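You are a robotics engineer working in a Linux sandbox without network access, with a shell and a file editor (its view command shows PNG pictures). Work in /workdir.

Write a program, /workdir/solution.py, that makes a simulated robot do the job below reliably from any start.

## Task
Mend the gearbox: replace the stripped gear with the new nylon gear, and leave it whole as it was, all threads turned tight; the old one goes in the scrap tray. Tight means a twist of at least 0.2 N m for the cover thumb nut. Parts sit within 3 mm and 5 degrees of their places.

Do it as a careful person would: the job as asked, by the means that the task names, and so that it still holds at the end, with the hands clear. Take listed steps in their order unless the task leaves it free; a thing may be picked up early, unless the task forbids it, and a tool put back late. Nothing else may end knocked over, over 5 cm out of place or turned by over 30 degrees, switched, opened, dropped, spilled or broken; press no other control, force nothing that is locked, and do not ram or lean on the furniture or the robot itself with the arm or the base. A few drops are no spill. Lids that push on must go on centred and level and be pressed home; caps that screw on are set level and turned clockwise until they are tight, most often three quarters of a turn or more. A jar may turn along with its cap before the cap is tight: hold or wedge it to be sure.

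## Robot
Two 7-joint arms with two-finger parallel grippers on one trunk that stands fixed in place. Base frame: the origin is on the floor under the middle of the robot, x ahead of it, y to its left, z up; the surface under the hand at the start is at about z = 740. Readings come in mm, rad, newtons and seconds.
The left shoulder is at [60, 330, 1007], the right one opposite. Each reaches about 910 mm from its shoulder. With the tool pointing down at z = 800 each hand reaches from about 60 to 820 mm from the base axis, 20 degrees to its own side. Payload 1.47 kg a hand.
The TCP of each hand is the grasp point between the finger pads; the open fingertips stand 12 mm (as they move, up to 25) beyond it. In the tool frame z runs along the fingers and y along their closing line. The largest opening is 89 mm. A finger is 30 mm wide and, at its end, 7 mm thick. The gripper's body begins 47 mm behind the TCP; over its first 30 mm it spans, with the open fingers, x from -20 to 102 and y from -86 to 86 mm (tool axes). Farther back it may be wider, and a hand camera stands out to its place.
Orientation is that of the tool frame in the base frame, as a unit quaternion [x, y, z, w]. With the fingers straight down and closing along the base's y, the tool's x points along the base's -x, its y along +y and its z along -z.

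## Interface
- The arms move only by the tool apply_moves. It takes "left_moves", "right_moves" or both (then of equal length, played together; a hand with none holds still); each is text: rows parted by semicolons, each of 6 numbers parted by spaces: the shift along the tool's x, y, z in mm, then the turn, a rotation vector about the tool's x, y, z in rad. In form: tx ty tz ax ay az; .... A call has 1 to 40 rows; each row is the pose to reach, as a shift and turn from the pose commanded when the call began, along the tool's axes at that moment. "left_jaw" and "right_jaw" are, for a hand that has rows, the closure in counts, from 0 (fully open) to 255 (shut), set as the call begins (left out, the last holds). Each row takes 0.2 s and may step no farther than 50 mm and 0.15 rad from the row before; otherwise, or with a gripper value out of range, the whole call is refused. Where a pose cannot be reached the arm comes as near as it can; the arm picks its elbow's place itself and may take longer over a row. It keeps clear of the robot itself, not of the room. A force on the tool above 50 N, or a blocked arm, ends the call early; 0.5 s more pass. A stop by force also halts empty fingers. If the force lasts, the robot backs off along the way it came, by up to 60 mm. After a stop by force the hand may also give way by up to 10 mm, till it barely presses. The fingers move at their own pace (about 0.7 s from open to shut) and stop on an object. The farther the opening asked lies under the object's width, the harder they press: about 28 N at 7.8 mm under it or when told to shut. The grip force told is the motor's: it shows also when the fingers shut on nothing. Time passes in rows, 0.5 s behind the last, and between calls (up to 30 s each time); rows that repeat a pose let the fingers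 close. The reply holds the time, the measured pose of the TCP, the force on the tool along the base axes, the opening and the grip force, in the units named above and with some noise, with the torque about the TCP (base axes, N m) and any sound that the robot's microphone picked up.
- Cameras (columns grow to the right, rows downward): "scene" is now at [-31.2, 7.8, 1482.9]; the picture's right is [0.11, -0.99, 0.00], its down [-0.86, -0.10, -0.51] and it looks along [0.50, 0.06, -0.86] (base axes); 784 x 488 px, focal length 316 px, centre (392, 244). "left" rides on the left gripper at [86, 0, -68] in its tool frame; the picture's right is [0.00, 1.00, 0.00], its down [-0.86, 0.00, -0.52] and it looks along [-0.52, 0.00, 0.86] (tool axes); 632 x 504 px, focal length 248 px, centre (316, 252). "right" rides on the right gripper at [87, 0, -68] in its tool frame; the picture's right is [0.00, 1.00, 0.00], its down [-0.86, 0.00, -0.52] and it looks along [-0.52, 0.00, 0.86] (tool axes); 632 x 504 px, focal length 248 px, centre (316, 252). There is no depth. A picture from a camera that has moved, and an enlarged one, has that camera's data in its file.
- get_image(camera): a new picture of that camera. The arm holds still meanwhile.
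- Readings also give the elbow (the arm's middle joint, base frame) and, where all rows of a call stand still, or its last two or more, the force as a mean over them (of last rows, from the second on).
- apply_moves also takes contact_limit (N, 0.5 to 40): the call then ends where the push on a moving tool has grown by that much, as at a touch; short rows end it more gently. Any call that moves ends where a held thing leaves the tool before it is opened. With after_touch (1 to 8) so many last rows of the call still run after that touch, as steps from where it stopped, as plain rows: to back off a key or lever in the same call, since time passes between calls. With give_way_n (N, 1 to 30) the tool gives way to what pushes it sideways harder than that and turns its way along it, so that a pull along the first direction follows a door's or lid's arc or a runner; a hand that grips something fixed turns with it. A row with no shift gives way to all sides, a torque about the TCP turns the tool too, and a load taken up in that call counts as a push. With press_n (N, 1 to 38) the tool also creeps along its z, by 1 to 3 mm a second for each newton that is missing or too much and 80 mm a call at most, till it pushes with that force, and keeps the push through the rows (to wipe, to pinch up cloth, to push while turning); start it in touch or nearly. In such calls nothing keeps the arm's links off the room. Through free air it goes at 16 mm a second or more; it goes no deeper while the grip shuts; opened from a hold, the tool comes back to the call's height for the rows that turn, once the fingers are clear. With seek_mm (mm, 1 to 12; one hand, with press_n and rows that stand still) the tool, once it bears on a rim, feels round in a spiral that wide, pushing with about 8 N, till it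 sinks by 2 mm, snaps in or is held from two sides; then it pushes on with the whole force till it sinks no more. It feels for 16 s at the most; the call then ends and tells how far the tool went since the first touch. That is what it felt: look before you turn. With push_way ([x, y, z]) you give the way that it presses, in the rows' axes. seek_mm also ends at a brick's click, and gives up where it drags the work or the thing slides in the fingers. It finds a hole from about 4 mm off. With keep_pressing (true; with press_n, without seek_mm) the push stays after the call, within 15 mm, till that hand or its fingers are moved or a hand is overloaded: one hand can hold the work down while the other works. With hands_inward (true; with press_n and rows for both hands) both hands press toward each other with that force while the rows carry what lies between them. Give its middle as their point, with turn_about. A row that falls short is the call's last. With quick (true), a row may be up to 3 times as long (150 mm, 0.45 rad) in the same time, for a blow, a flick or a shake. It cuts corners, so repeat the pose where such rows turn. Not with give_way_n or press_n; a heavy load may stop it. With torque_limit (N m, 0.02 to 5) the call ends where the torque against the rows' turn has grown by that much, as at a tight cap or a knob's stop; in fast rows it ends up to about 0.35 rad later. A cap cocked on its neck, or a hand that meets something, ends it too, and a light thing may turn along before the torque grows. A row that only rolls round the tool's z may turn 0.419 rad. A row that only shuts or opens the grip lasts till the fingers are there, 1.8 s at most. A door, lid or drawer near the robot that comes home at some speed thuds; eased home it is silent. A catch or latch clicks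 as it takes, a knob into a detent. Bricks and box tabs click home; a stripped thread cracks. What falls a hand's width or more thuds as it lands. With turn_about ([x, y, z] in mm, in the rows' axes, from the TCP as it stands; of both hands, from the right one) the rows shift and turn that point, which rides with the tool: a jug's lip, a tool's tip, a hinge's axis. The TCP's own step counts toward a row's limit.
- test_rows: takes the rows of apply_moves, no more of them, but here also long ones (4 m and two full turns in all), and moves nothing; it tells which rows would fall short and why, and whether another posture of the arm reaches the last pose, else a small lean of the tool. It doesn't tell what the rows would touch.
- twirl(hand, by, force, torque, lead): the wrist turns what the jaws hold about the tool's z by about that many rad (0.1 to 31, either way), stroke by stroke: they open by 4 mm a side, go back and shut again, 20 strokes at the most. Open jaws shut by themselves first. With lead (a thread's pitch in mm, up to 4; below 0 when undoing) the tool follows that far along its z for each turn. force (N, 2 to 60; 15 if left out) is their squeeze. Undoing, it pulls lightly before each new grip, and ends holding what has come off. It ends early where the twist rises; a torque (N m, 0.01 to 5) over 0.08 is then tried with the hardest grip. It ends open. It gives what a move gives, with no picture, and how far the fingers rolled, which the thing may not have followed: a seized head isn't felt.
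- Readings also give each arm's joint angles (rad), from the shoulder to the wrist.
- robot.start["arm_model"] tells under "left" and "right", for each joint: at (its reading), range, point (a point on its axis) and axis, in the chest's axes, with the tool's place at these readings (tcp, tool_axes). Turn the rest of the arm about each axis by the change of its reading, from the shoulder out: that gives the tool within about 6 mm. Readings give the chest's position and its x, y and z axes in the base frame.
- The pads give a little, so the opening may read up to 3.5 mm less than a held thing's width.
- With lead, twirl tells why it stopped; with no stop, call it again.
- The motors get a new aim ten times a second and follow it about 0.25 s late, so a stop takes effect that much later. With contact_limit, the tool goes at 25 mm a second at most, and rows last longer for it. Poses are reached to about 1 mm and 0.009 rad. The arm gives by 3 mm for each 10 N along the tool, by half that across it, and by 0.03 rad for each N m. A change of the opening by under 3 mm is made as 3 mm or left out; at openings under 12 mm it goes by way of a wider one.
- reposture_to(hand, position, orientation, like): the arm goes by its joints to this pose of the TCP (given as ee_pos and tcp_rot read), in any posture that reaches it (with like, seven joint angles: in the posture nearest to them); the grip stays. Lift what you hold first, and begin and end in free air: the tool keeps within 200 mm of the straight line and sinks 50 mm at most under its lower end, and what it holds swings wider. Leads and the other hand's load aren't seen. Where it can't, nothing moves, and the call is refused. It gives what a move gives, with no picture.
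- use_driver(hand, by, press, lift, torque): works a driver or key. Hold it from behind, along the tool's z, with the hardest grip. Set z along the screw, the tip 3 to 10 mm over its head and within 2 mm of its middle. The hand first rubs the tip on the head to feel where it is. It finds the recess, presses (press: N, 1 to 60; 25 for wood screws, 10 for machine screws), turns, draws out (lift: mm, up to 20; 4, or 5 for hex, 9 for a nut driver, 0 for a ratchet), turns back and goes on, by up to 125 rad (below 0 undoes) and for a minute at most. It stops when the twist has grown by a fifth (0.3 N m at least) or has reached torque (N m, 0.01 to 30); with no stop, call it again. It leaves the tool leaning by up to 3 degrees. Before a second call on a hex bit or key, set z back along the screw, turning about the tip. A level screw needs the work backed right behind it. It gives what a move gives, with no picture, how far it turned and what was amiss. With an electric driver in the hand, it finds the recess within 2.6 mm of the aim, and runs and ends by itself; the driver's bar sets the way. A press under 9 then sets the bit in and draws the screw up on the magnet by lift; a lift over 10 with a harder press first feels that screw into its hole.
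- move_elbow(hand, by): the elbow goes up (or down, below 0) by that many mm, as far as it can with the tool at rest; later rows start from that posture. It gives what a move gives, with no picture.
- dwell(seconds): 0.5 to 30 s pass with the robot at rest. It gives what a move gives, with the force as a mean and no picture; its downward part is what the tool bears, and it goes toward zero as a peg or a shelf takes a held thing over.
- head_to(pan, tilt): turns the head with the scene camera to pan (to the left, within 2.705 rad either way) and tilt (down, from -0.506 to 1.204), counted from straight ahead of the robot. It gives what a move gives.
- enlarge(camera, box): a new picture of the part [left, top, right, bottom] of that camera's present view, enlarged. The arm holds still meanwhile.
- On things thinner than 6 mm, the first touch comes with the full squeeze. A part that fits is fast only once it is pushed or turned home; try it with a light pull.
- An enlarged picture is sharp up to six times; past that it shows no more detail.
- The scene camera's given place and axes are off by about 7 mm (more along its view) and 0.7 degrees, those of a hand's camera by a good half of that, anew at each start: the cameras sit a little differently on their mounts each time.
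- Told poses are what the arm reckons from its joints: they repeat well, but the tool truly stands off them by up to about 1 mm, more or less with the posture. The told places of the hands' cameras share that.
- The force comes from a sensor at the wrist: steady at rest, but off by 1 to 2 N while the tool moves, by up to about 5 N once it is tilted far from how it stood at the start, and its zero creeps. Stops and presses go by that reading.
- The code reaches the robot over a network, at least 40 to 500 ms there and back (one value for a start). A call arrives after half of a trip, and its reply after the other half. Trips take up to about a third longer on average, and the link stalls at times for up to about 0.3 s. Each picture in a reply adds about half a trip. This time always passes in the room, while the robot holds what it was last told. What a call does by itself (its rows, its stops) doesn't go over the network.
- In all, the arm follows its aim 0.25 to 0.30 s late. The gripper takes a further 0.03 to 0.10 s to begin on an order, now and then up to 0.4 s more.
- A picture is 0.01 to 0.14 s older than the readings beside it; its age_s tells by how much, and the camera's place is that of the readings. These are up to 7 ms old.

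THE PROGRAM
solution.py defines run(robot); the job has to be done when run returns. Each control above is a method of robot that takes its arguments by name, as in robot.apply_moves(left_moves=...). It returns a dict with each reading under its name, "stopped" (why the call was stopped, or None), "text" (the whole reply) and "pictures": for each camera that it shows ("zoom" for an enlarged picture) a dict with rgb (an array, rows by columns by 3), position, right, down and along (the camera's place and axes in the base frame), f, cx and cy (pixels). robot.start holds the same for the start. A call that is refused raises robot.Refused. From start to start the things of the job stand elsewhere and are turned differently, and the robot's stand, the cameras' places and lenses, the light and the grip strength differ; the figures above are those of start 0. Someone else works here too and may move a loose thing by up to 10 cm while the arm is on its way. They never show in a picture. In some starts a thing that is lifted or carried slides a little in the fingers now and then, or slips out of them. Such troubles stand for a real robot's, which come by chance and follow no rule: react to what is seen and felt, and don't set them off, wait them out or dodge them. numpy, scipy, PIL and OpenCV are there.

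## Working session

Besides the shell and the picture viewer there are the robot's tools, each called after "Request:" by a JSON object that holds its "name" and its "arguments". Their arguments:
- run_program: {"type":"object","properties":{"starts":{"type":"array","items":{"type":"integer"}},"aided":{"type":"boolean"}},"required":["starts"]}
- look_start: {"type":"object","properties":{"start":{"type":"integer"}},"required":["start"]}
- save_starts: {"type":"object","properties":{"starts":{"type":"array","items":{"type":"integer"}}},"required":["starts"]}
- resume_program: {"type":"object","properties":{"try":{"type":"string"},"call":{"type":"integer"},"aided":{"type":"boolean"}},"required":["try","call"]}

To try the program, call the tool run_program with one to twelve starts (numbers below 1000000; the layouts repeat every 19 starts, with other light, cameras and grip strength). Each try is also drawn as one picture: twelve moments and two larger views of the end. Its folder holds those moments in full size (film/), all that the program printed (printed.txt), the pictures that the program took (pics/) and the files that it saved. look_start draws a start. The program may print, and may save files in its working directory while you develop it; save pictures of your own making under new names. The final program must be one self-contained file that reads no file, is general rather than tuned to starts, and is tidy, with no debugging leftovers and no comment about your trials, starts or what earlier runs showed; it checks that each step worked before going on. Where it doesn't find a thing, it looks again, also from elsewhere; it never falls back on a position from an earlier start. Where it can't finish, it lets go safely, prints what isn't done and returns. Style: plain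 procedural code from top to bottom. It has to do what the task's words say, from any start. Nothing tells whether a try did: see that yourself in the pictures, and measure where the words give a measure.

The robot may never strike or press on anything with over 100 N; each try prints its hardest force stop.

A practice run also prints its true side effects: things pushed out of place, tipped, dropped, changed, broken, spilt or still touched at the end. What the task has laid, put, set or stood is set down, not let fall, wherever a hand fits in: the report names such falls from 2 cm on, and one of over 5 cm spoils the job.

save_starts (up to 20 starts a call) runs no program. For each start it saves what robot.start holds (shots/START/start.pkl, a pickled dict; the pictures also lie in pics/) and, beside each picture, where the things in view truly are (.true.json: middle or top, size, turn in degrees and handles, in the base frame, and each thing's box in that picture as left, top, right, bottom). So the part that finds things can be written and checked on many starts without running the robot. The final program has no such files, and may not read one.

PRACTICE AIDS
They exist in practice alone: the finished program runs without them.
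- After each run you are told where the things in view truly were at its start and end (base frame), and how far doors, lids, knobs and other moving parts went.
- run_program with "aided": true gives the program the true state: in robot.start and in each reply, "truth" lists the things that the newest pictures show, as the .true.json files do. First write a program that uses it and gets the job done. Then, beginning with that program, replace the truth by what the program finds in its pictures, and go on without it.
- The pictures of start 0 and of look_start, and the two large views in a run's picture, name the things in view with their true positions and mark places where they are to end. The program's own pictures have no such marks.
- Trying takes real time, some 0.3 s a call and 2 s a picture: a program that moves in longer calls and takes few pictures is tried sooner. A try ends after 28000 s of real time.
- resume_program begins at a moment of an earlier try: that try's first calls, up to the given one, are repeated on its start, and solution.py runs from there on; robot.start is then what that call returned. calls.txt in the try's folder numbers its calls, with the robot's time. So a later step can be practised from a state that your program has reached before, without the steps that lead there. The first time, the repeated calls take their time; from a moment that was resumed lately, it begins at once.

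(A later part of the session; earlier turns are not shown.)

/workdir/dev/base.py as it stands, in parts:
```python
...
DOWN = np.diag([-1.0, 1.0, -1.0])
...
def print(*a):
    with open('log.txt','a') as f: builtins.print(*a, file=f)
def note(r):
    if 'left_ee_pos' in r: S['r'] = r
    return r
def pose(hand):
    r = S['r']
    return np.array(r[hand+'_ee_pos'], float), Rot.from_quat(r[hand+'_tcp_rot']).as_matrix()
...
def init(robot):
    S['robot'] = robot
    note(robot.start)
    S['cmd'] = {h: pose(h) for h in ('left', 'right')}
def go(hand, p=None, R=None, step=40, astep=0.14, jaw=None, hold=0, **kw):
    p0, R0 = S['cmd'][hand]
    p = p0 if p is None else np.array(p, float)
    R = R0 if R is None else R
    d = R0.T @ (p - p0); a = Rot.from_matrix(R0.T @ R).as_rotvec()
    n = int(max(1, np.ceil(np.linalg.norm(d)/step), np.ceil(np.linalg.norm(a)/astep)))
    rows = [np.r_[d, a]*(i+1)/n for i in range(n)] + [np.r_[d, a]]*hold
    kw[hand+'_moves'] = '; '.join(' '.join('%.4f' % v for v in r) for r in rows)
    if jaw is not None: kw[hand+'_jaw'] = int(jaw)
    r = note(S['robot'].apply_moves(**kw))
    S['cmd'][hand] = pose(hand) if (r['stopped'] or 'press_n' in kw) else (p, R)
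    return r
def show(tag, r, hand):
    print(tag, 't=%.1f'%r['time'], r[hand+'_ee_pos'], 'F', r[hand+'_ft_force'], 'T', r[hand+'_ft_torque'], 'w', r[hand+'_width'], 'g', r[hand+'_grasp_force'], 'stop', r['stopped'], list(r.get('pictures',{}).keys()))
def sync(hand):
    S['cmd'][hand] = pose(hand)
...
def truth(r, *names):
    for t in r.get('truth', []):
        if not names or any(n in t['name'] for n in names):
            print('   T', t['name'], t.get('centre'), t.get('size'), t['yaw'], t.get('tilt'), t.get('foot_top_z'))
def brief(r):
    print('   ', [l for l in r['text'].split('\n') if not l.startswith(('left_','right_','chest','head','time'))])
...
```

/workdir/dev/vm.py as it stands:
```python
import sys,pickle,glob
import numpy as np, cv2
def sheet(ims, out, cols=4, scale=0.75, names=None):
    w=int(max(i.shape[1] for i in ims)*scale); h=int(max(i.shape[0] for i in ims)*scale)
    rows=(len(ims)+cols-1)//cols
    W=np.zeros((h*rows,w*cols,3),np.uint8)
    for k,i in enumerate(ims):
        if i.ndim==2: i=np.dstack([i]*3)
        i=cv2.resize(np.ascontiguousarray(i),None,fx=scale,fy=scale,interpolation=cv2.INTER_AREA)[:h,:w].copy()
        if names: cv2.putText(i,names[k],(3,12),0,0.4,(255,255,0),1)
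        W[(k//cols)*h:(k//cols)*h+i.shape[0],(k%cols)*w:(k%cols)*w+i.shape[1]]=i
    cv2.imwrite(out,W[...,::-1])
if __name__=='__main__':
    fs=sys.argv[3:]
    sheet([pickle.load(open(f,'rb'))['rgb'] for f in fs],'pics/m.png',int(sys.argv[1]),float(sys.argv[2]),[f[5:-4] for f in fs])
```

View /workdir/pics/m.png

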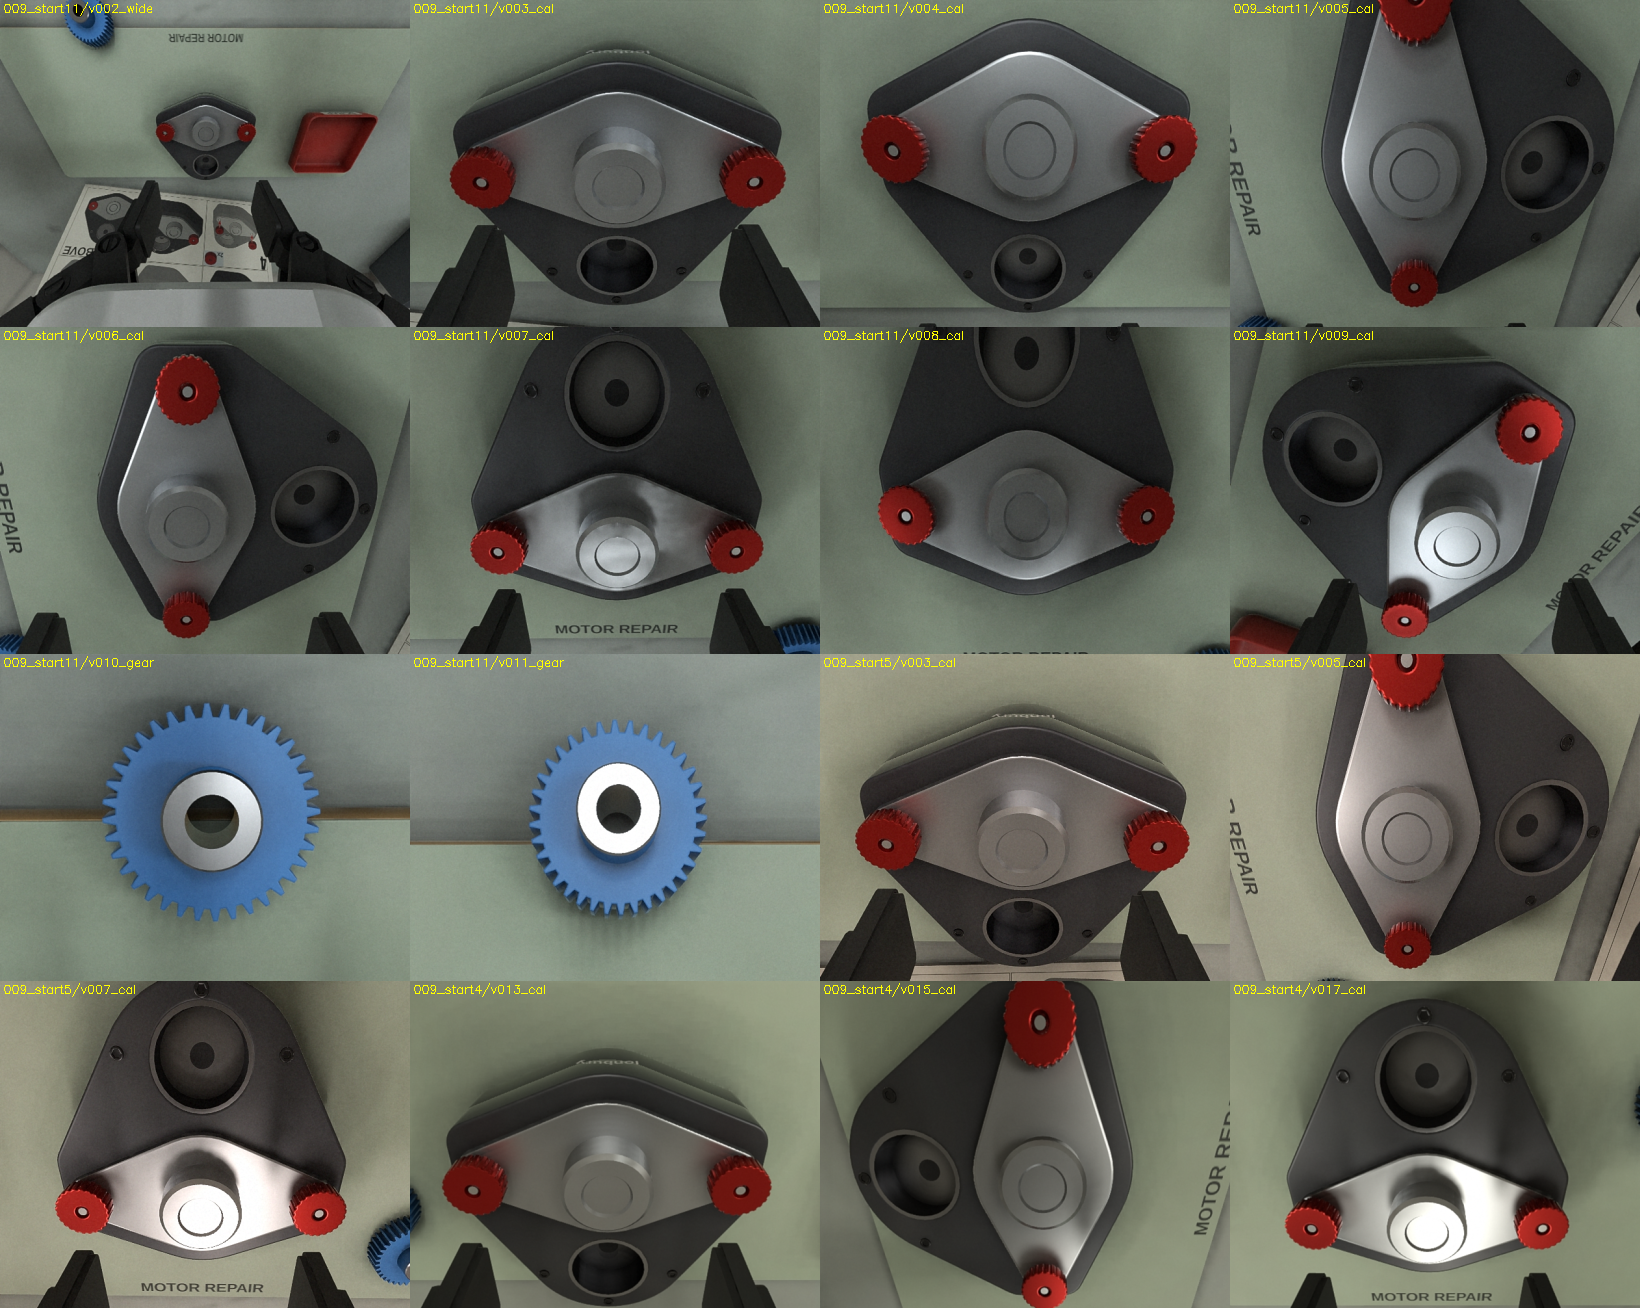

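```bash
cd /workdir; cat > dev/cal0.py <<'EOF'
import pickle,glob,sys
import numpy as np, cv2
from scipy.spatial.transform import Rotation as Rot
from scipy.optimize import least_squares
from scipy import ndimage as ndi
def axes(v): return np.array([v['right'],v['down'],v['along']]).T
def proj(v,P,c=np.zeros(6)):
    A=axes(v); o=v['position']+A@c[:3]; A=A@Rot.from_rotvec(c[3:]).as_matrix()
    q=(P-o)@A
    return q[...,:2]/q[...,2:]*v['f']+[v['cx'],v['cy']]
def redness(rgb):
    x=cv2.GaussianBlur(rgb.astype(np.float32),(0,0),0.8)
    return (x[...,0]-np.maximum(x[...,1],x[...,2]))/(x[...,0]+12)
def tips(v):
    red=redness(v['rgb'])>0.4
    lab,n=ndi.label(red); out=[]
    for i,sl in enumerate(ndi.find_objects(lab)):
        m=lab[sl]==i+1
        if m.sum()<800: continue
        hole=ndi.binary_fill_holes(m)&~m
        l2,n2=ndi.label(hole)
        if not n2: continue
        k=np.argmax(ndi.sum(hole,l2,range(1,n2+1)))+1
        hole=ndi.binary_dilation(l2==k,iterations=2)
        g=v['rgb'][sl][...,1].astype(float)
        hi=np.percentile(g[hole],90); lo=np.percentile(g[hole],10)
        w=np.clip((g-lo)/(hi-lo)*2-0.5,0,1)*hole
        cy,cx=ndi.center_of_mass(w)
        out.append((cx+sl[1].start+0.5,cy+sl[0].start+0.5,w.sum()))
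    return out
def calib(run,hand,use=None,off=0.0):
    V=[pickle.load(open(f,'rb')) for f in sorted(glob.glob(run+'/v*_cal.pkl'))]
    V=[v for v in V if v['hand']==hand]
    if use: V=[V[i] for i in use]
    c=[t for t in V[-1]['truth'] if t['name']=='gear cover'][0]['centre']
    P0=np.array([[c[0],c[1]-58,813],[c[0],c[1]+58,813]])
    obs=[]
    for k,v in enumerate(V):
        uv=proj(v,P0)
        for t in tips(v):
            d=np.linalg.norm(uv-t[:2],axis=1); j=d.argmin()
            if d[j]<40: obs.append((k,j,np.array(t[:2])-off,t[2]))
    def pts(x):
        u=np.array([-np.sin(x[8]),np.cos(x[8]),0])*58
        m=np.array([x[6],x[7],813]); return np.array([m-u,m+u])
    def res(x):
        P=pts(x)
        r=[(proj(V[k],P[j],x[:6])-uv)*((P[j]-V[k]['position'])@V[k]['along'])/V[k]['f'] for k,j,uv,_ in obs]
        return np.r_[np.concatenate(r), x[:3]/4*0.1, x[3:6]/0.007*0.1]
    s=least_squares(res,np.r_[np.zeros(6),c[0],c[1],0],x_scale=[1,1,1,.01,.01,.01,1,1,.01])
    r=s.fun[:-6].reshape(-1,2)
    return s.x,r,c,V,obs
if __name__=='__main__':
  np.set_printoptions(precision=2,suppress=True,linewidth=200)
  for run in sorted(glob.glob('runs/009_*')):
    for hand in ('right','left'):
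      for use in (None,[0,2,4],[1,3,4],[1,3,5]):
        x,r,c,V,obs=calib(run,hand,use)
        print(run,hand,len(r),'t',x[:3],'r',np.degrees(x[3:6]),'pos',x[6:8]-c[:2],'yaw %.2f'%np.degrees(x[8]),'rms %.3f max %.2f'%(r.std(),abs(r).max()))
EOF
python3 dev/cal0.py
```

```text
runs/009_start0 right 13 t [ 1.01 -1.66 -7.77] r [ 0.33 -0.49 -0.24] pos [ 0.69 -0.47] yaw 0.04 rms 0.160 max 0.37
runs/009_start0 right 5 t [-0.55 -2.54 -7.56] r [ 0.04 -0.06  0.15] pos [ 0.84 -0.39] yaw -0.45 rms 0.044 max 0.11
runs/009_start0 right 6 t [ 0.62 -2.05 -7.57] r [ 0.18 -0.31 -0.39] pos [ 0.78 -0.6 ] yaw 0.24 rms 0.029 max 0.05
runs/009_start0 right 6 t [ 1.06 -2.42 -7.79] r [ 0.13 -0.54 -0.16] pos [ 0.47 -0.45] yaw -0.05 rms 0.049 max 0.14
runs/009_start0 left 13 t [-1.61 -0.46  7.46] r [-0.16 -0.03  0.28] pos [-0.25 -0.46] yaw 0.01 rms 0.116 max 0.20
runs/009_start0 left 5 t [-1.28  0.08  7.62] r [ 0.03 -0.18  0.34] pos [-0.27 -0.49] yaw -0.11 rms 0.048 max 0.10
runs/009_start0 left 6 t [-1.54 -0.32  7.43] r [-0.1   0.02 -0.17] pos [-0.24 -0.72] yaw 0.46 rms 0.038 max 0.07
runs/009_start0 left 6 t [-2.56 -0.58  7.27] r [-0.23  0.31  0.31] pos [-0.29 -0.47] yaw 0.16 rms 0.049 max 0.14
runs/009_start11 right 13 t [-1.97  5.28  0.27] r [-0.47  0.38  0.16] pos [-0.48 -0.02] yaw -0.03 rms 0.105 max 0.21
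runs/009_start11 right 5 t [-0.67  6.15  0.36] r [-0.16  0.    0.02] pos [-0.36 -0.08] yaw 0.06 rms 0.041 max 0.06
runs/009_start11 right 6 t [-1.9   5.42  0.3 ] r [-0.45  0.36  0.13] pos [-0.43  0.03] yaw -0.02 rms 0.045 max 0.11
runs/009_start11 right 6 t [-0.84  5.27  0.25] r [-0.46  0.04  0.06] pos [-0.53  0.17] yaw -0.08 rms 0.052 max 0.09
runs/009_start11 left 14 t [-1.37 -1.3   3.07] r [-0.09 -0.01  0.17] pos [-0.17  0.25] yaw 0.01 rms 0.090 max 0.16
runs/009_start11 left 6 t [-1.03 -1.75  3.04] r [-0.26 -0.15  0.44] pos [-0.28  0.23] yaw -0.29 rms 0.033 max 0.08
runs/009_start11 left 6 t [-1.98 -1.17  3.07] r [-0.02  0.22 -0.03] pos [-0.21  0.12] yaw 0.27 rms 0.018 max 0.04
runs/009_start11 left 6 t [-1.68 -1.3   3.05] r [-0.09  0.12  0.07] pos [-0.18  0.29] yaw 0.13 rms 0.017 max 0.05
runs/009_start4 right 13 t [ 1.74 -2.09 -0.16] r [-0.08  0.11 -0.15] pos [ 0.39 -0.19] yaw -0.03 rms 0.130 max 0.33
runs/009_start4 right 5 t [ 1.96 -2.02 -0.06] r [-0.04  0.09 -0.1 ] pos [ 0.56 -0.34] yaw -0.09 rms 0.011 max 0.02
runs/009_start4 right 6 t [ 1.06 -2.22 -0.04] r [-0.12  0.41 -0.56] pos [ 0.49 -0.36] yaw 0.46 rms 0.027 max 0.05
runs/009_start4 right 6 t [ 0.75 -1.96 -0.  ] r [-0.    0.49 -0.25] pos [ 0.49 -0.13] yaw 0.22 rms 0.055 max 0.11
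runs/009_start4 left 13 t [ 3.84 -5.   -2.97] r [0.32 0.09 0.03] pos [-0.42 -0.29] yaw -0.04 rms 0.047 max 0.10
runs/009_start4 left 5 t [ 3.56 -5.47 -2.93] r [ 0.16  0.18 -0.02] pos [-0.37 -0.28] yaw 0.02 rms 0.023 max 0.04
runs/009_start4 left 6 t [ 3.83 -5.   -2.97] r [0.31 0.08 0.12] pos [-0.41 -0.23] yaw -0.13 rms 0.032 max 0.06
runs/009_start4 left 6 t [ 4.25 -4.96 -3.05] r [ 0.31 -0.03 -0.01] pos [-0.42 -0.22] yaw -0.06 rms 0.020 max 0.05
runs/009_start5 right 13 t [ 3.9   2.58 -0.37] r [ 0.16 -0.64 -0.28] pos [-0.18  0.71] yaw -0.17 rms 0.299 max 0.77
runs/009_start5 right 5 t [ 1.95  2.29 -0.41] r [ 0.03 -0.17  0.58] pos [-0.04  0.37] yaw -1.13 rms 0.115 max 0.27
runs/009_start5 right 6 t [ 2.23  2.08 -0.7 ] r [-0.11 -0.19 -0.16] pos [-0.34  0.38] yaw -0.13 rms 0.132 max 0.26
runs/009_start5 right 6 t [ 3.11  2.45 -0.7 ] r [ 0.04 -0.41 -0.2 ] pos [-0.32  0.67] yaw -0.17 rms 0.040 max 0.10
runs/009_start5 left 13 t [  1.29  -2.65 -10.46] r [ 0.   -0.32  0.14] pos [0.39 0.82] yaw -0.07 rms 0.154 max 0.38
runs/009_start5 left 5 t [  0.5   -2.41 -10.65] r [ 0.04 -0.12  0.52] pos [0.24 0.94] yaw -0.45 rms 0.084 max 0.21
runs/009_start5 left 6 t [  0.75  -2.58 -10.47] r [ 0.04 -0.16  0.32] pos [0.48 0.8 ] yaw -0.19 rms 0.044 max 0.09
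runs/009_start5 left 6 t [  1.27  -2.74 -10.21] r [ 0.03 -0.29  0.08] pos [0.49 0.72] yaw -0.04 rms 0.048 max 0.09
```

```bash
cd /workdir; cat > dev/geo.py <<'EOF'
import sys; sys.path.insert(0,'dev')
from cal0 import *
from vm import sheet
import json
from PIL import Image
def loadpic(path):
    v={k:(np.array(x) if isinstance(x,list) else x) for k,x in json.load(open(path[:-4]+'.json')).items()}
    v['rgb']=np.array(Image.open(path).convert('RGB')); return v
def ortho(v,c,centre,half,res,yaw=0):
    n=int(2*half/res); g=(np.arange(n)+0.5)*res-half
    X,Y=np.meshgrid(g,g,indexing='ij')
    P=np.stack([X,Y,0*X],-1)@Rot.from_euler('z',yaw).as_matrix().T+centre
    uv=(proj(v,P,c)-0.5).astype(np.float32)
    return cv2.remap(v['rgb'],uv[...,0],uv[...,1],cv2.INTER_CUBIC)
def grid(im,half,res,step=10):
    im=im.copy()
    for t in np.arange(-(half//step)*step,half,step):
        k=int((t+half)/res)
        im[k,::4]=(255,255,0); im[::4,k]=(255,255,0)
        cv2.putText(im,'%d'%t,(k+1,10),0,0.35,(255,255,0),1); cv2.putText(im,'%d'%t,(1,k-1),0,0.35,(255,255,0),1)
    return im
if __name__=='__main__':
    x,r,c,V,obs=calib('runs/009_start0','right')
    C=np.array([x[6],x[7],0.])
    ims=[]
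    for z in (795,):
        for k in (1,3,4):
            ims.append(grid(ortho(V[k],x[:6],C+[20,0,z],90,0.25,x[8]),90,0.25))
    v=loadpic('runs/006_start0/pics/142_zoom.png')
    ims.append(grid(ortho(v,x[:6],C+[19,-0.5,795],90,0.25,0.012),90,0.25))
    sheet(ims,'pics/m.png',2,1.0)
EOF
python3 dev/geo.py
```

```text
(no output)
```

View /workdir/pics/m.png

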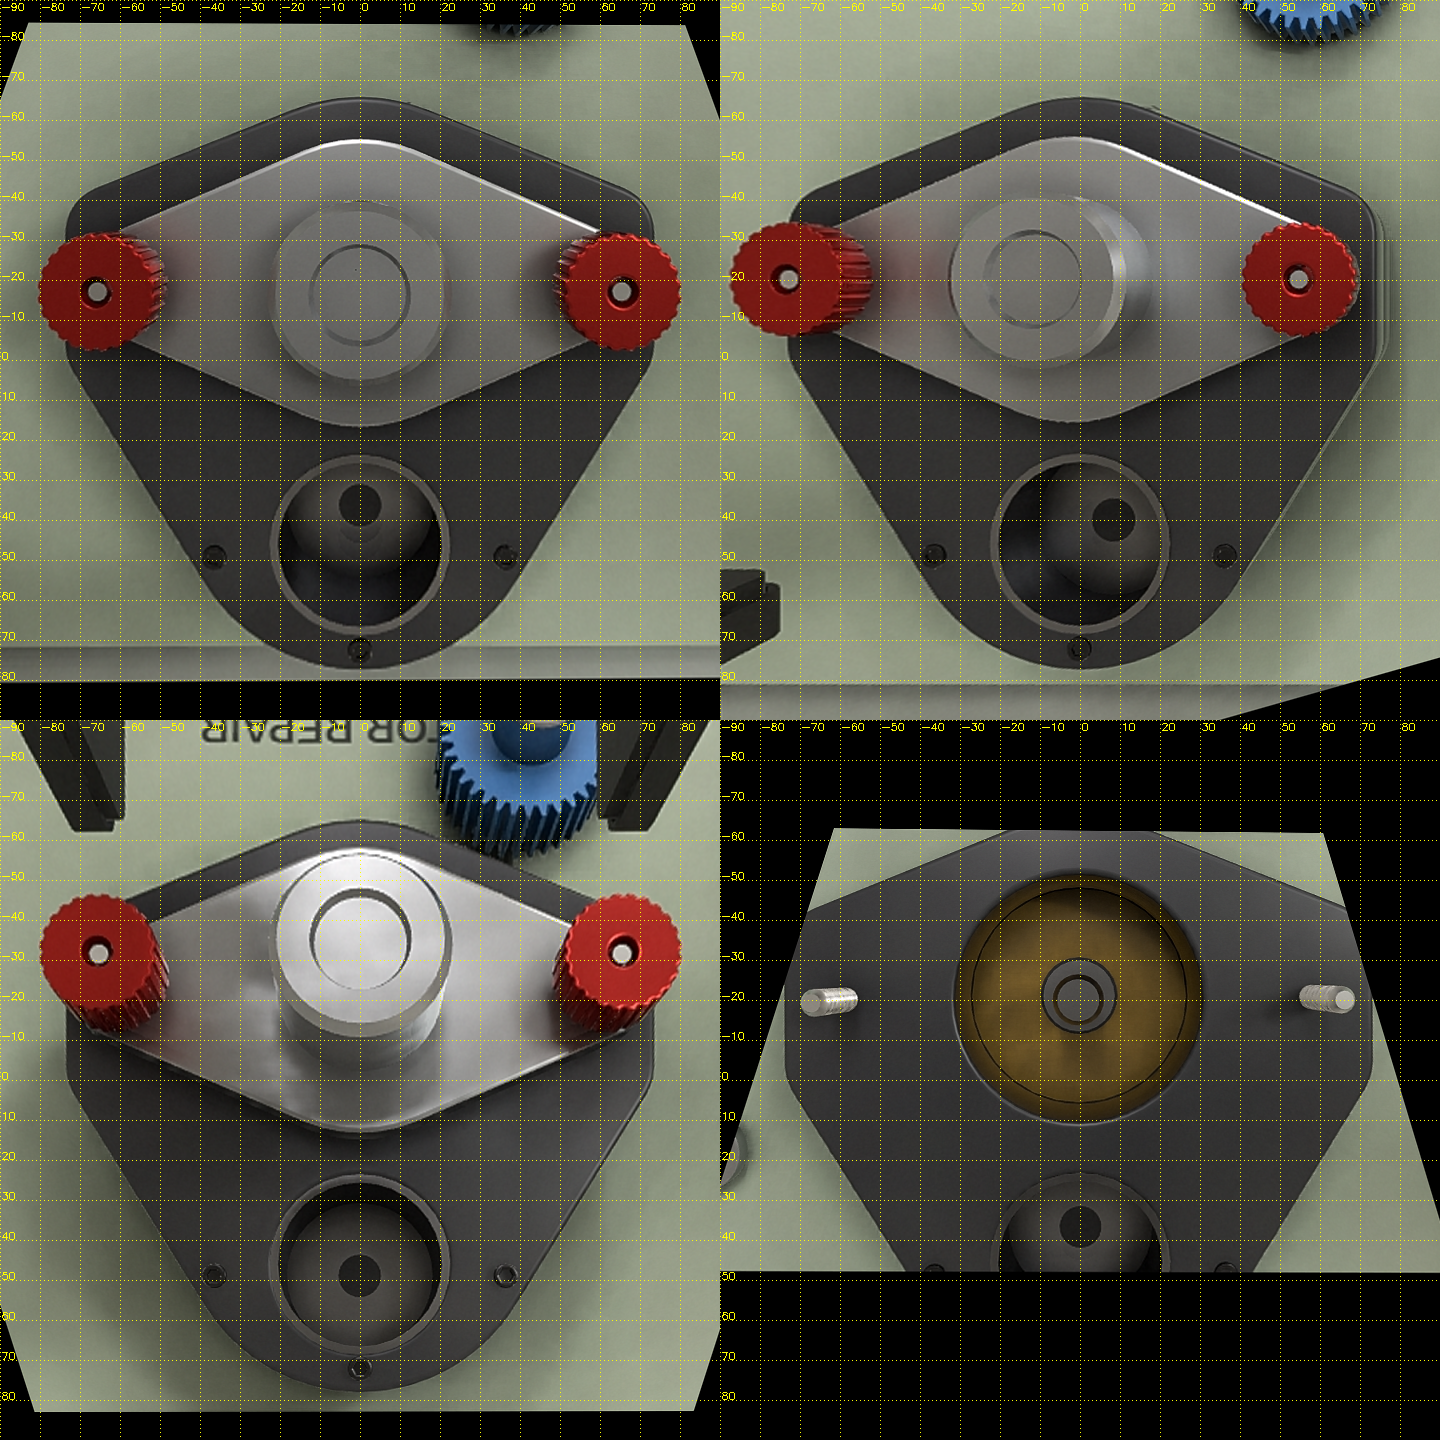

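```bash
cd /workdir; tail -14 runs/007_start0/calls.txt | tr '\n' ';'; cat > dev/e8.py <<'EOF'
def run(robot):
    init(robot)
    H='right'
    for dx,dy in ((0,0),(0.7,0),(0,-0.7),(-1.5,0),(0,1.5),(2.5,1.5)):
        p=np.array([415+dx,-118.6+dy,0])
        go(H, p+[0,0,846], DOWN, step=3)
        r = go(H, p+[0,0,828.], DOWN, step=1.5, contact_limit=4); show('insert %s %s'%(dx,dy), r, H)
        r = go(H, hold=5, press_n=10); show('  press', r, H); brief(r)
        r = go(H, hold=5, press_n=10, seek_mm=4); show('  seek', r, H); brief(r)
        r = robot.enlarge(camera=H, box=[216, 220, 416, 380]); truth(r,'nut','case')
        p,R=pose(H)
        r = go(H, p+[0,0,14], R, step=2, contact_limit=8); show('  up', r, H)
EOF
cat dev/base.py dev/e8.py > solution.py
```

```text
149 578.9 s apply_moves;150 580.9 s apply_moves;151 582.9 s apply_moves;152 584.4 s apply_moves;153 585.4 s apply_moves;154 585.7 s enlarge;155 588.6 s apply_moves;156 588.9 s enlarge;157 652.8 s twirl;158 653.1 s enlarge;159 713.0 s twirl;160 713.3 s enlarge;161 758.6 s twirl;162 758.9 s enlarge;
```

Request:
{"name": "resume_program", "arguments": {"try": "007_start0", "call": 154, "aided": true}}

```text
start 0: the program ran to its end; ended at 690 s after 36 calls; force stops 0; side effects: mend nut2 is still touched; picture: runs/010_start0/film.png
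truly, at the start (base frame, mm): new nylon gear middle [316.0, -9.0, 763.0], turned -52.0 degrees; gear cover middle [415.0, -60.0, 806.0], turned -90.0 degrees; cover thumb nut middle [415.0, -2.0, 807.0], turned -90.0 degrees; cover thumb nut middle [415.0, -118.0, 807.0], turned -90.0 degrees; mend scrap top [455.0, 160.0, 753.0], turned -90.0 degrees; motor gear case middle [441.0, -60.0, 781.0], turned -90.0 degrees; repair kit board middle [415.0, -60.0, 744.0], turned -90.0 degrees; scrap tray middle [455.0, 160.0, 763.0], turned -90.0 degrees; gearbox leaflet middle [746.0, -67.0, 873.0], turned -74.0 degrees
truly, at the end (base frame, mm): new nylon gear middle [412.0, -60.0, 791.0], turned -53.0 degrees; gear cover middle [413.0, -61.0, 806.0], turned -91.0 degrees; cover thumb nut middle [350.0, -260.0, 756.0], turned -91.0 degrees; cover thumb nut middle [412.0, -119.0, 813.0], turned 92.0 degrees; stripped gear middle [456.0, 160.0, 767.0], turned -89.0 degrees; mend scrap top [455.0, 160.0, 753.0], turned -90.0 degrees; motor gear case middle [439.0, -61.0, 781.0], turned -91.0 degrees; repair kit board middle [415.0, -60.0, 744.0], turned -90.0 degrees; scrap tray middle [455.0, 160.0, 763.0], turned -90.0 degrees; gearbox leaflet middle [746.0, -67.0, 873.0], turned -74.0 degrees
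```

```bash
cd /workdir; d=$(ls -d runs/* | tail -1); cut -c1-260 $d/log.txt | grep -v '350.0, -261'
```

```text
insert 0 0 t=589.9 [414.9, -118.6, 832.4] F [0.8, 0.0, 0.2] T [-0.09, 0.11, 0.0] w 25.3 g 28.0 stop stopped in row 11 (right hand): the force on the tool changed by as much as was asked; the commanded pose now lies on the row's line, as far along as the tool g
  press t=591.9 [415.0, -118.6, 832.3] F [-3.9, -2.5, 10.6] T [-0.11, 0.16, -0.02] w 25.3 g 27.9 stop None []
    ["right joints allow a turn about the tool's z of: [5.585, -0.524]"]
  seek t=605.1 [414.4, -119.5, 830.6] F [1.0, 0.7, 0.6] T [-0.1, 0.07, 0.0] w 25.3 g 27.5 stop stopped in row 6 (right hand): it sank and bears again, or is held from two sides; the commanded pose is now the measured one []
    ["right joints allow a turn about the tool's z of: [5.585, -0.349]", 'the right tool went since the first touch: [-0.8, -0.9, -1.9]', 'stopped in row 6 (right hand): it sank and bears again, or is held from two sides; the commanded pose is now the measured
   T cover thumb nut [415.0, -119.0, 813.0] [25.0, 25.0, 14.0] 90.0 0 [806.0, 820.0]
   T motor gear case [440.0, -61.0, 781.0] [148.0, 144.0, 64.0] -89.0 0 [749.0, 813.0]
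  up t=607.1 [414.2, -119.6, 830.6] F [0.6, -0.2, 0.0] T [0.02, 0.09, 0.0] w 25.3 g 27.9 stop stopped in row 3 (right hand): the force on the tool changed by as much as was asked; the commanded pose now lies on the row's line, as far along as the tool got []
insert 0.7 0 t=611.8 [416.2, -118.6, 836.6] F [0.2, 0.5, 0.8] T [-0.08, 0.11, 0.0] w 25.3 g 27.6 stop stopped in row 9 (right hand): the force on the tool changed by as much as was asked; the commanded pose now lies on the row's line, as far along as the tool 
  press t=613.8 [415.3, -119.2, 830.9] F [-2.1, 0.6, 4.4] T [0.0, 0.04, -0.01] w 25.3 g 27.9 stop None []
    ["right joints allow a turn about the tool's z of: [5.585, -0.524]"]
  seek t=621.0 [414.8, -120.2, 829.2] F [0.4, 0.3, -0.3] T [-0.1, 0.06, 0.0] w 25.3 g 28.2 stop stopped in row 6 (right hand): it sank and bears again, or is held from two sides; the commanded pose is now the measured one []
    ["right joints allow a turn about the tool's z of: [5.585, -0.524]", 'the right tool went since the first touch: [-0.6, -0.9, -0.9]', 'stopped in row 6 (right hand): it sank and bears again, or is held from two sides; the commanded pose is now the measured
   T cover thumb nut [414.0, -120.0, 813.0] [25.0, 25.0, 14.0] 90.0 0 [806.0, 820.0]
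   T motor gear case [440.0, -62.0, 781.0] [148.0, 144.0, 64.0] -89.0 0 [749.0, 813.0]
  up t=623.0 [414.8, -120.2, 829.3] F [0.4, 0.2, 0.2] T [-0.04, 0.06, 0.0] w 25.3 g 28.1 stop stopped in row 3 (right hand): the force on the tool changed by as much as was asked; the commanded pose now lies on the row's line, as far along as the tool got []
insert 0 -0.7 t=627.7 [414.7, -119.1, 834.5] F [0.6, -0.3, 0.2] T [-0.02, 0.06, 0.01] w 25.3 g 27.6 stop stopped in row 9 (right hand): the force on the tool changed by as much as was asked; the commanded pose now lies on the row's line, as far along as the to
  press t=629.8 [414.6, -119.7, 829.0] F [-4.5, -5.2, 10.6] T [-0.01, 0.2, -0.01] w 25.3 g 27.2 stop None []
    ["right joints allow a turn about the tool's z of: [5.585, -0.524]"]
  seek t=636.9 [413.3, -120.2, 827.9] F [0.7, -0.4, 0.8] T [-0.03, 0.08, 0.0] w 25.3 g 27.6 stop stopped in row 6 (right hand): it sank and bears again, or is held from two sides; the commanded pose is now the measured one []
    ["right joints allow a turn about the tool's z of: [5.585, -0.524]", 'the right tool went since the first touch: [-1.2, -0.5, -1.2]', 'stopped in row 6 (right hand): it sank and bears again, or is held from two sides; the commanded pose is now the measured
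   T cover thumb nut [413.0, -120.0, 813.0] [25.0, 25.0, 14.0] 90.0 0 [806.0, 820.0]
   T motor gear case [439.0, -62.0, 781.0] [148.0, 144.0, 64.0] -90.0 0 [749.0, 813.0]
  up t=638.9 [413.1, -120.3, 827.8] F [0.2, 0.6, 0.2] T [-0.1, 0.03, 0.01] w 25.3 g 28.8 stop stopped in row 3 (right hand): the force on the tool changed by as much as was asked; the commanded pose now lies on the row's line, as far along as the tool got []
insert -1.5 0 t=644.1 [413.9, -119.0, 833.4] F [0.2, 0.0, 0.4] T [-0.09, 0.0, 0.01] w 25.3 g 28.1 stop stopped in row 11 (right hand): the force on the tool changed by as much as was asked; the commanded pose now lies on the row's line, as far along as the too
  press t=646.1 [413.6, -119.8, 827.8] F [-0.9, -2.8, 0.7] T [-0.09, -0.03, 0.0] w 25.3 g 27.7 stop None []
    ["right joints allow a turn about the tool's z of: [5.585, -0.524]"]
  seek t=654.7 [414.0, -119.6, 827.0] F [0.3, -0.9, 0.2] T [-0.01, 0.04, 0.03] w 25.3 g 27.4 stop stopped in row 6 (right hand): it sank and bears again, or is held from two sides; the commanded pose is now the measured one []
    ["right joints allow a turn about the tool's z of: [5.585, -0.524]", 'the right tool went since the first touch: [0.2, 0.1, -0.5]', 'stopped in row 6 (right hand): it sank and bears again, or is held from two sides; the commanded pose is now the measured o
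   T cover thumb nut [413.0, -120.0, 813.0] [25.0, 25.0, 14.0] 90.0 0 [806.0, 820.0]
   T motor gear case [439.0, -62.0, 781.0] [148.0, 144.0, 64.0] -90.0 0 [749.0, 813.0]
  up t=657.7 [414.5, -119.0, 841.5] F [0.5, 0.4, -0.1] T [-0.07, 0.07, 0.01] w 25.3 g 27.5 stop None []
insert 0 1.5 t=661.8 [415.4, -117.1, 834.2] F [0.4, 0.3, 0.6] T [-0.05, 0.06, 0.01] w 25.3 g 27.4 stop stopped in row 10 (right hand): the force on the tool changed by as much as was asked; the commanded pose now lies on the row's line, as far along as the too
  press t=663.8 [416.1, -116.8, 833.9] F [-1.5, -1.1, 8.7] T [-0.12, 0.07, 0.01] w 25.3 g 27.8 stop None []
    ["right joints allow a turn about the tool's z of: [5.585, -0.524]"]
  seek t=670.3 [413.0, -120.0, 826.8] F [1.3, 0.4, 0.2] T [-0.08, 0.03, 0.02] w 25.3 g 28.5 stop stopped in row 6 (right hand): it sank and bears again, or is held from two sides; the commanded pose is now the measured one []
    ["right joints allow a turn about the tool's z of: [5.585, -1.222]", 'the right tool went since the first touch: [-3.4, -3.4, -7.1]', 'stopped in row 6 (right hand): it sank and bears again, or is held from two sides; the commanded pose is now the measured
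   T cover thumb nut [412.0, -120.0, 813.0] [25.0, 25.0, 14.0] 90.0 0 [806.0, 820.0]
   T motor gear case [439.0, -62.0, 781.0] [148.0, 144.0, 64.0] -90.0 0 [749.0, 813.0]
  up t=672.2 [412.8, -120.2, 826.8] F [0.4, 0.3, -0.1] T [-0.05, 0.06, 0.01] w 25.3 g 27.5 stop stopped in row 3 (right hand): the force on the tool changed by as much as was asked; the commanded pose now lies on the row's line, as far along as the tool got []
insert 2.5 1.5 t=677.4 [417.7, -117.0, 833.5] F [-0.1, 0.4, 0.4] T [-0.08, 0.01, 0.01] w 25.3 g 27.7 stop stopped in row 11 (right hand): the force on the tool changed by as much as was asked; the commanded pose now lies on the row's line, as far along as the 
  press t=679.5 [419.3, -116.4, 832.1] F [0.5, -0.8, 9.8] T [-0.12, 0.11, 0.01] w 25.3 g 28.5 stop None []
    ["right joints allow a turn about the tool's z of: [5.585, -0.524]"]
  seek t=688.2 [413.6, -118.6, 825.3] F [0.1, 0.1, 0.3] T [-0.03, 0.0, 0.02] w 25.3 g 27.9 stop stopped in row 6 (right hand): it sank and bears again, or is held from two sides; the commanded pose is now the measured one []
    ["right joints allow a turn about the tool's z of: [5.585, -0.524]", 'the right tool went since the first touch: [-5.9, -2.6, -6.6]', 'stopped in row 6 (right hand): it sank and bears again, or is held from two sides; the commanded pose is now the measured
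   T cover thumb nut [350.0, -260.0, 756.0] [25.0, 25.0, 14.0] -91.0 0 [749.0, 763.0]
   T cover thumb nut [412.0, -119.0, 813.0] [25.0, 25.0, 14.0] 92.0 0 [806.0, 820.0]
   T motor gear case [439.0, -61.0, 781.0] [148.0, 144.0, 64.0] -91.0 0 [749.0, 813.0]
  up t=690.2 [413.5, -118.7, 825.2] F [0.2, 0.0, -0.1] T [-0.02, 0.03, 0.01] w 25.3 g 28.2 stop stopped in row 3 (right hand): the force on the tool changed by as much as was asked; the commanded pose now lies on the row's line, as far along as the tool got []
```

```bash
cd /workdir; cat > dev/e9.py <<'EOF'
def run(robot):
    init(robot)
    H='right'
    r = go(H, jaw=255, hold=5); show('grip', r, H)
    p,R=pose(H)
    for i in range(1,16):
        r = go(H, p, R@Rot.from_euler('z',0.012*i if i<8 else 0.084+0.04*(i-7)).as_matrix(), hold=2)
        q,Q=pose(H)
        print(i, 'rolled %.3f'%Rot.from_matrix(R.T@Q).as_rotvec()[2], r[H+'_ft_torque'], r[H+'_ft_force'], r['stopped'], [l for l in r['text'].split('\n') if 'sound' in l or 'micro' in l])
        if i%3==0:
            r = robot.enlarge(camera=H, box=[216, 220, 416, 380]); truth(r,'nut','case')
    r = go(H, jaw=140, hold=3)
    for tq in (0.45,0.7,1.2):
        r = note(robot.twirl(hand=H, by=3, lead=1.0, force=20, torque=tq)); sync(H)
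        show('twirl %s'%tq, r, H); brief(r)
        r2 = robot.enlarge(camera=H, box=[216, 220, 416, 380]); truth(r2,'nut','case')
EOF
cat dev/base.py dev/e9.py > solution.py
```

```text
(no output)
```

Request:
{"name": "resume_program", "arguments": {"try": "007_start0", "call": 162, "aided": true}}

```text
start 0: the program ran to its end; ended at 853 s after 28 calls; force stops 0; side effects: none; picture: runs/011_start0/film.png
truly, at the start (base frame, mm): new nylon gear middle [316.0, -9.0, 763.0], turned -52.0 degrees; gear cover middle [415.0, -60.0, 806.0], turned -90.0 degrees; cover thumb nut middle [415.0, -2.0, 807.0], turned -90.0 degrees; cover thumb nut middle [415.0, -118.0, 807.0], turned -90.0 degrees; mend scrap top [455.0, 160.0, 753.0], turned -90.0 degrees; motor gear case middle [441.0, -60.0, 781.0], turned -90.0 degrees; repair kit board middle [415.0, -60.0, 744.0], turned -90.0 degrees; scrap tray middle [455.0, 160.0, 763.0], turned -90.0 degrees; gearbox leaflet middle [746.0, -67.0, 873.0], turned -74.0 degrees
truly, at the end (base frame, mm): gear cover middle [415.0, -61.0, 806.0], turned -89.0 degrees; cover thumb nut middle [350.0, -261.0, 756.0], turned -91.0 degrees; cover thumb nut middle [415.0, -119.0, 807.0], turned 123.0 degrees; stripped gear middle [456.0, 160.0, 767.0], turned -89.0 degrees; mend scrap top [455.0, 160.0, 753.0], turned -90.0 degrees; motor gear case middle [440.0, -61.0, 781.0], turned -89.0 degrees; repair kit board middle [415.0, -60.0, 744.0], turned -90.0 degrees; scrap tray middle [455.0, 160.0, 763.0], turned -90.0 degrees; gearbox leaflet middle [746.0, -67.0, 873.0], turned -74.0 degrees
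```

```bash
cd /workdir; d=$(ls -d runs/* | tail -1); cut -c1-260 $d/log.txt | grep -v '350.0, -26'
```

```text
grip t=761.4 [415.9, -119.9, 830.8] F [0.3, -0.1, -0.2] T [0.04, 0.02, 0.03] w 25.6 g 27.6 stop None []
1 rolled 0.014 [-0.08, -0.03, 0.22] [0.0, 0.3, -0.4] None []
2 rolled 0.018 [-0.07, -0.06, 0.16] [-0.2, 0.4, -0.4] None []
3 rolled 0.034 [-0.03, -0.04, 0.15] [0.1, -0.2, -0.1] None []
   T cover thumb nut [415.0, -120.0, 807.0] [25.0, 25.0, 14.0] 128.0 0 [800.0, 814.0]
   T motor gear case [440.0, -61.0, 781.0] [148.0, 144.0, 64.0] -89.0 0 [749.0, 813.0]
4 rolled 0.042 [-0.03, 0.02, 0.19] [0.0, 0.0, 0.0] None []
5 rolled 0.059 [0.0, 0.0, 0.19] [0.2, -0.1, 0.0] None []
6 rolled 0.073 [0.04, 0.01, 0.1] [0.5, 0.1, -0.4] None []
   T cover thumb nut [415.0, -120.0, 807.0] [25.0, 25.0, 14.0] 128.0 0 [800.0, 814.0]
   T motor gear case [440.0, -61.0, 781.0] [148.0, 144.0, 64.0] -89.0 0 [749.0, 813.0]
7 rolled 0.079 [0.04, 0.03, 0.07] [0.3, 0.1, -0.6] None []
8 rolled 0.119 [-0.02, -0.05, 0.1] [-0.2, 0.1, 0.1] None []
9 rolled 0.159 [-0.11, -0.03, 0.14] [-0.2, 0.0, 0.2] None []
   T cover thumb nut [415.0, -119.0, 807.0] [25.0, 25.0, 14.0] 127.0 0 [800.0, 814.0]
   T motor gear case [440.0, -61.0, 781.0] [148.0, 144.0, 64.0] -89.0 0 [749.0, 813.0]
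10 rolled 0.201 [0.0, 0.06, 0.05] [0.4, 0.0, -0.5] None []
11 rolled 0.240 [0.04, 0.0, 0.07] [-0.2, -0.3, 0.0] None []
12 rolled 0.278 [0.01, -0.01, 0.11] [0.2, 0.1, -0.2] None []
   T cover thumb nut [415.0, -119.0, 807.0] [25.0, 25.0, 14.0] 127.0 0 [800.0, 814.0]
   T motor gear case [440.0, -61.0, 781.0] [148.0, 144.0, 64.0] -89.0 0 [749.0, 813.0]
13 rolled 0.324 [-0.17, 0.03, 0.1] [0.6, 0.8, -0.1] None []
14 rolled 0.364 [0.01, 0.08, 0.11] [0.8, -0.2, -0.2] None []
15 rolled 0.402 [-0.05, 0.03, 0.15] [0.3, 0.3, -0.2] None []
   T cover thumb nut [415.0, -119.0, 807.0] [25.0, 25.0, 14.0] 127.0 0 [800.0, 814.0]
   T motor gear case [440.0, -61.0, 781.0] [148.0, 144.0, 64.0] -89.0 0 [749.0, 813.0]
twirl 0.45 t=813.2 [415.3, -119.5, 831.2] F [0.1, 0.4, -0.3] T [-0.07, 0.01, 0.01] w 38.4 g 0.1 stop it turns too hard, or the strokes slip, at about 0.31 N m []
    ['fingers rolled: 2.304', 'strokes: 4', 'stopped: it turns too hard, or the strokes slip, at about 0.31 N m']
   T cover thumb nut [415.0, -119.0, 807.0] [25.0, 25.0, 14.0] 125.0 0 [800.0, 814.0]
   T motor gear case [440.0, -61.0, 781.0] [148.0, 144.0, 64.0] -89.0 0 [749.0, 813.0]
twirl 0.7 t=829.9 [416.0, -120.5, 831.2] F [0.0, 0.2, -0.7] T [-0.04, 0.0, 0.0] w 38.4 g 0.1 stop None []
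    ['fingers rolled: 3.002', 'strokes: 3']
   T cover thumb nut [415.0, -120.0, 807.0] [25.0, 25.0, 14.0] 124.0 0 [800.0, 814.0]
   T motor gear case [440.0, -61.0, 781.0] [148.0, 144.0, 64.0] -89.0 0 [749.0, 813.0]
twirl 1.2 t=852.5 [415.6, -119.8, 831.3] F [0.2, 0.3, -0.3] T [-0.06, 0.03, 0.01] w 38.4 g 0.1 stop None []
    ['fingers rolled: 3.002', 'strokes: 3']
   T cover thumb nut [415.0, -119.0, 807.0] [25.0, 25.0, 14.0] 123.0 0 [800.0, 814.0]
   T motor gear case [440.0, -61.0, 781.0] [148.0, 144.0, 64.0] -89.0 0 [749.0, 813.0]
```

```bash
cd /workdir; cat > dev/e10.py <<'EOF'
def yawnut(robot):
    r = robot.enlarge(camera='right', box=[216, 220, 416, 380])
    return [t['yaw'] for t in r['truth'] if 'nut' in t['name'] and t['centre'][2]>790]
def run(robot):
    init(robot)
    H='right'
    r = go(H, jaw=255, hold=5); show('grip', r, H)
    p,R=pose(H)
    def turn(a, **kw):
        r = go(H, p, R@Rot.from_euler('z',a).as_matrix(), **kw)
        q,Q=pose(H)
        print('aim %.2f rolled %.1f'%(a,np.degrees(Rot.from_matrix(R.T@Q).as_rotvec()[2])), r[H+'_ft_torque'], (r['stopped'] or '')[:70], yawnut(robot))
    for a in (-0.03,-0.06,-0.1,-0.15,-0.25,-0.4,-0.6,-0.8):
        turn(a)
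    for a in (-0.7,-0.6,-0.5,-0.4,-0.35,-0.3,-0.25,-0.2,-0.15,-0.1,-0.05,0,0.05):
        turn(a)
    turn(-0.8)
    for tq in (0.05,0.1,0.15,0.2,0.25,0.3):
        turn(0.5, astep=0.02, torque_limit=tq)
        r = go(H, jaw=150, hold=3); r = go(H, jaw=255, hold=4)
EOF
sed -i 's/n = int(max(1, np.ceil(np.linalg.norm(d)\/step), np.ceil(np.linalg.norm(a)\/astep)))/n = min(40-hold,int(max(1, np.ceil(np.linalg.norm(d)\/step), np.ceil(np.linalg.norm(a)\/astep))))/' dev/base.py
cat dev/base.py dev/e10.py > solution.py
```

```text
(no output)
```

Request:
{"name": "resume_program", "arguments": {"try": "007_start0", "call": 162, "aided": true}}

```text
start 0: the program ran to its end; ended at 849 s after 69 calls; force stops 0; side effects: mend nut2 is still touched; picture: runs/012_start0/film.png
truly, at the start (base frame, mm): new nylon gear middle [316.0, -9.0, 763.0], turned -52.0 degrees; gear cover middle [415.0, -60.0, 806.0], turned -90.0 degrees; cover thumb nut middle [415.0, -2.0, 807.0], turned -90.0 degrees; cover thumb nut middle [415.0, -118.0, 807.0], turned -90.0 degrees; mend scrap top [455.0, 160.0, 753.0], turned -90.0 degrees; motor gear case middle [441.0, -60.0, 781.0], turned -90.0 degrees; repair kit board middle [415.0, -60.0, 744.0], turned -90.0 degrees; scrap tray middle [455.0, 160.0, 763.0], turned -90.0 degrees; gearbox leaflet middle [746.0, -67.0, 873.0], turned -74.0 degrees
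truly, at the end (base frame, mm): gear cover middle [415.0, -61.0, 806.0], turned -89.0 degrees; cover thumb nut middle [350.0, -261.0, 756.0], turned -91.0 degrees; cover thumb nut middle [415.0, -119.0, 807.0], turned 129.0 degrees; stripped gear middle [456.0, 160.0, 767.0], turned -89.0 degrees; mend scrap top [455.0, 160.0, 753.0], turned -90.0 degrees; motor gear case middle [440.0, -61.0, 781.0], turned -89.0 degrees; repair kit board middle [415.0, -60.0, 744.0], turned -90.0 degrees; scrap tray middle [455.0, 160.0, 763.0], turned -90.0 degrees; gearbox leaflet middle [746.0, -67.0, 873.0], turned -74.0 degrees
```

```bash
cd /workdir; d=$(ls -d runs/* | tail -1); cut -c1-200 $d/log.txt
```

```text
grip t=761.4 [415.9, -120.0, 831.1] F [0.3, -0.1, -0.2] T [0.04, 0.02, 0.03] w 25.6 g 27.8 stop None []
aim -0.03 rolled -1.4 [0.03, -0.01, -0.1]  [129.0]
aim -0.06 rolled -3.1 [-0.01, 0.06, -0.14]  [129.0]
aim -0.10 rolled -5.4 [0.01, 0.1, -0.13]  [129.0]
aim -0.15 rolled -8.2 [-0.17, -0.04, -0.09]  [130.0]
aim -0.25 rolled -14.0 [-0.06, 0.03, -0.09]  [130.0]
aim -0.40 rolled -22.5 [-0.05, 0.02, -0.13]  [130.0]
aim -0.60 rolled -34.3 [-0.03, -0.04, -0.08]  [140.0]
aim -0.80 rolled -45.5 [-0.08, -0.06, -0.02]  [151.0]
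aim -0.70 rolled -40.2 [0.02, 0.01, 0.13]  [146.0]
aim -0.60 rolled -34.7 [-0.09, -0.09, 0.12]  [141.0]
aim -0.50 rolled -28.7 [-0.03, -0.01, 0.13]  [138.0]
aim -0.40 rolled -23.1 [-0.12, -0.08, 0.19]  [135.0]
aim -0.35 rolled -20.3 [-0.09, -0.03, 0.24]  [133.0]
aim -0.30 rolled -17.6 [-0.12, 0.02, 0.2]  [132.0]
aim -0.25 rolled -14.6 [-0.15, -0.02, 0.21]  [131.0]
aim -0.20 rolled -11.8 [-0.11, -0.03, 0.16]  [131.0]
aim -0.15 rolled -9.0 [-0.09, -0.02, 0.19]  [131.0]
aim -0.10 rolled -6.2 [-0.07, 0.04, 0.13]  [131.0]
aim -0.05 rolled -3.3 [-0.08, 0.02, 0.17]  [130.0]
aim 0.00 rolled -0.2 [-0.13, 0.0, 0.19]  [130.0]
aim 0.05 rolled 2.7 [-0.02, 0.02, 0.16]  [130.0]
aim -0.80 rolled -46.1 [-0.03, 0.03, -0.04]  [151.0]
aim 0.50 rolled -45.6 [-0.11, -0.02, -0.04] stopped in row 2 (right hand): the torque grew by the amount asked; th [151.0]
aim 0.50 rolled -42.4 [-0.1, 0.04, -0.08] stopped in row 3 (right hand): the torque grew by the amount asked; th [148.0]
aim 0.50 rolled -25.7 [-0.07, 0.01, -0.08] stopped in row 11 (right hand): the torque grew by the amount asked; t [136.0]
aim 0.50 rolled -23.5 [-0.1, 0.02, -0.16] stopped in row 3 (right hand): the torque grew by the amount asked; th [134.0]
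aim 0.50 rolled -17.1 [-0.07, -0.05, -0.12] stopped in row 7 (right hand): the torque grew by the amount asked; th [132.0]
aim 0.50 rolled 28.2 [-0.06, 0.02, 0.13]  [129.0]
```

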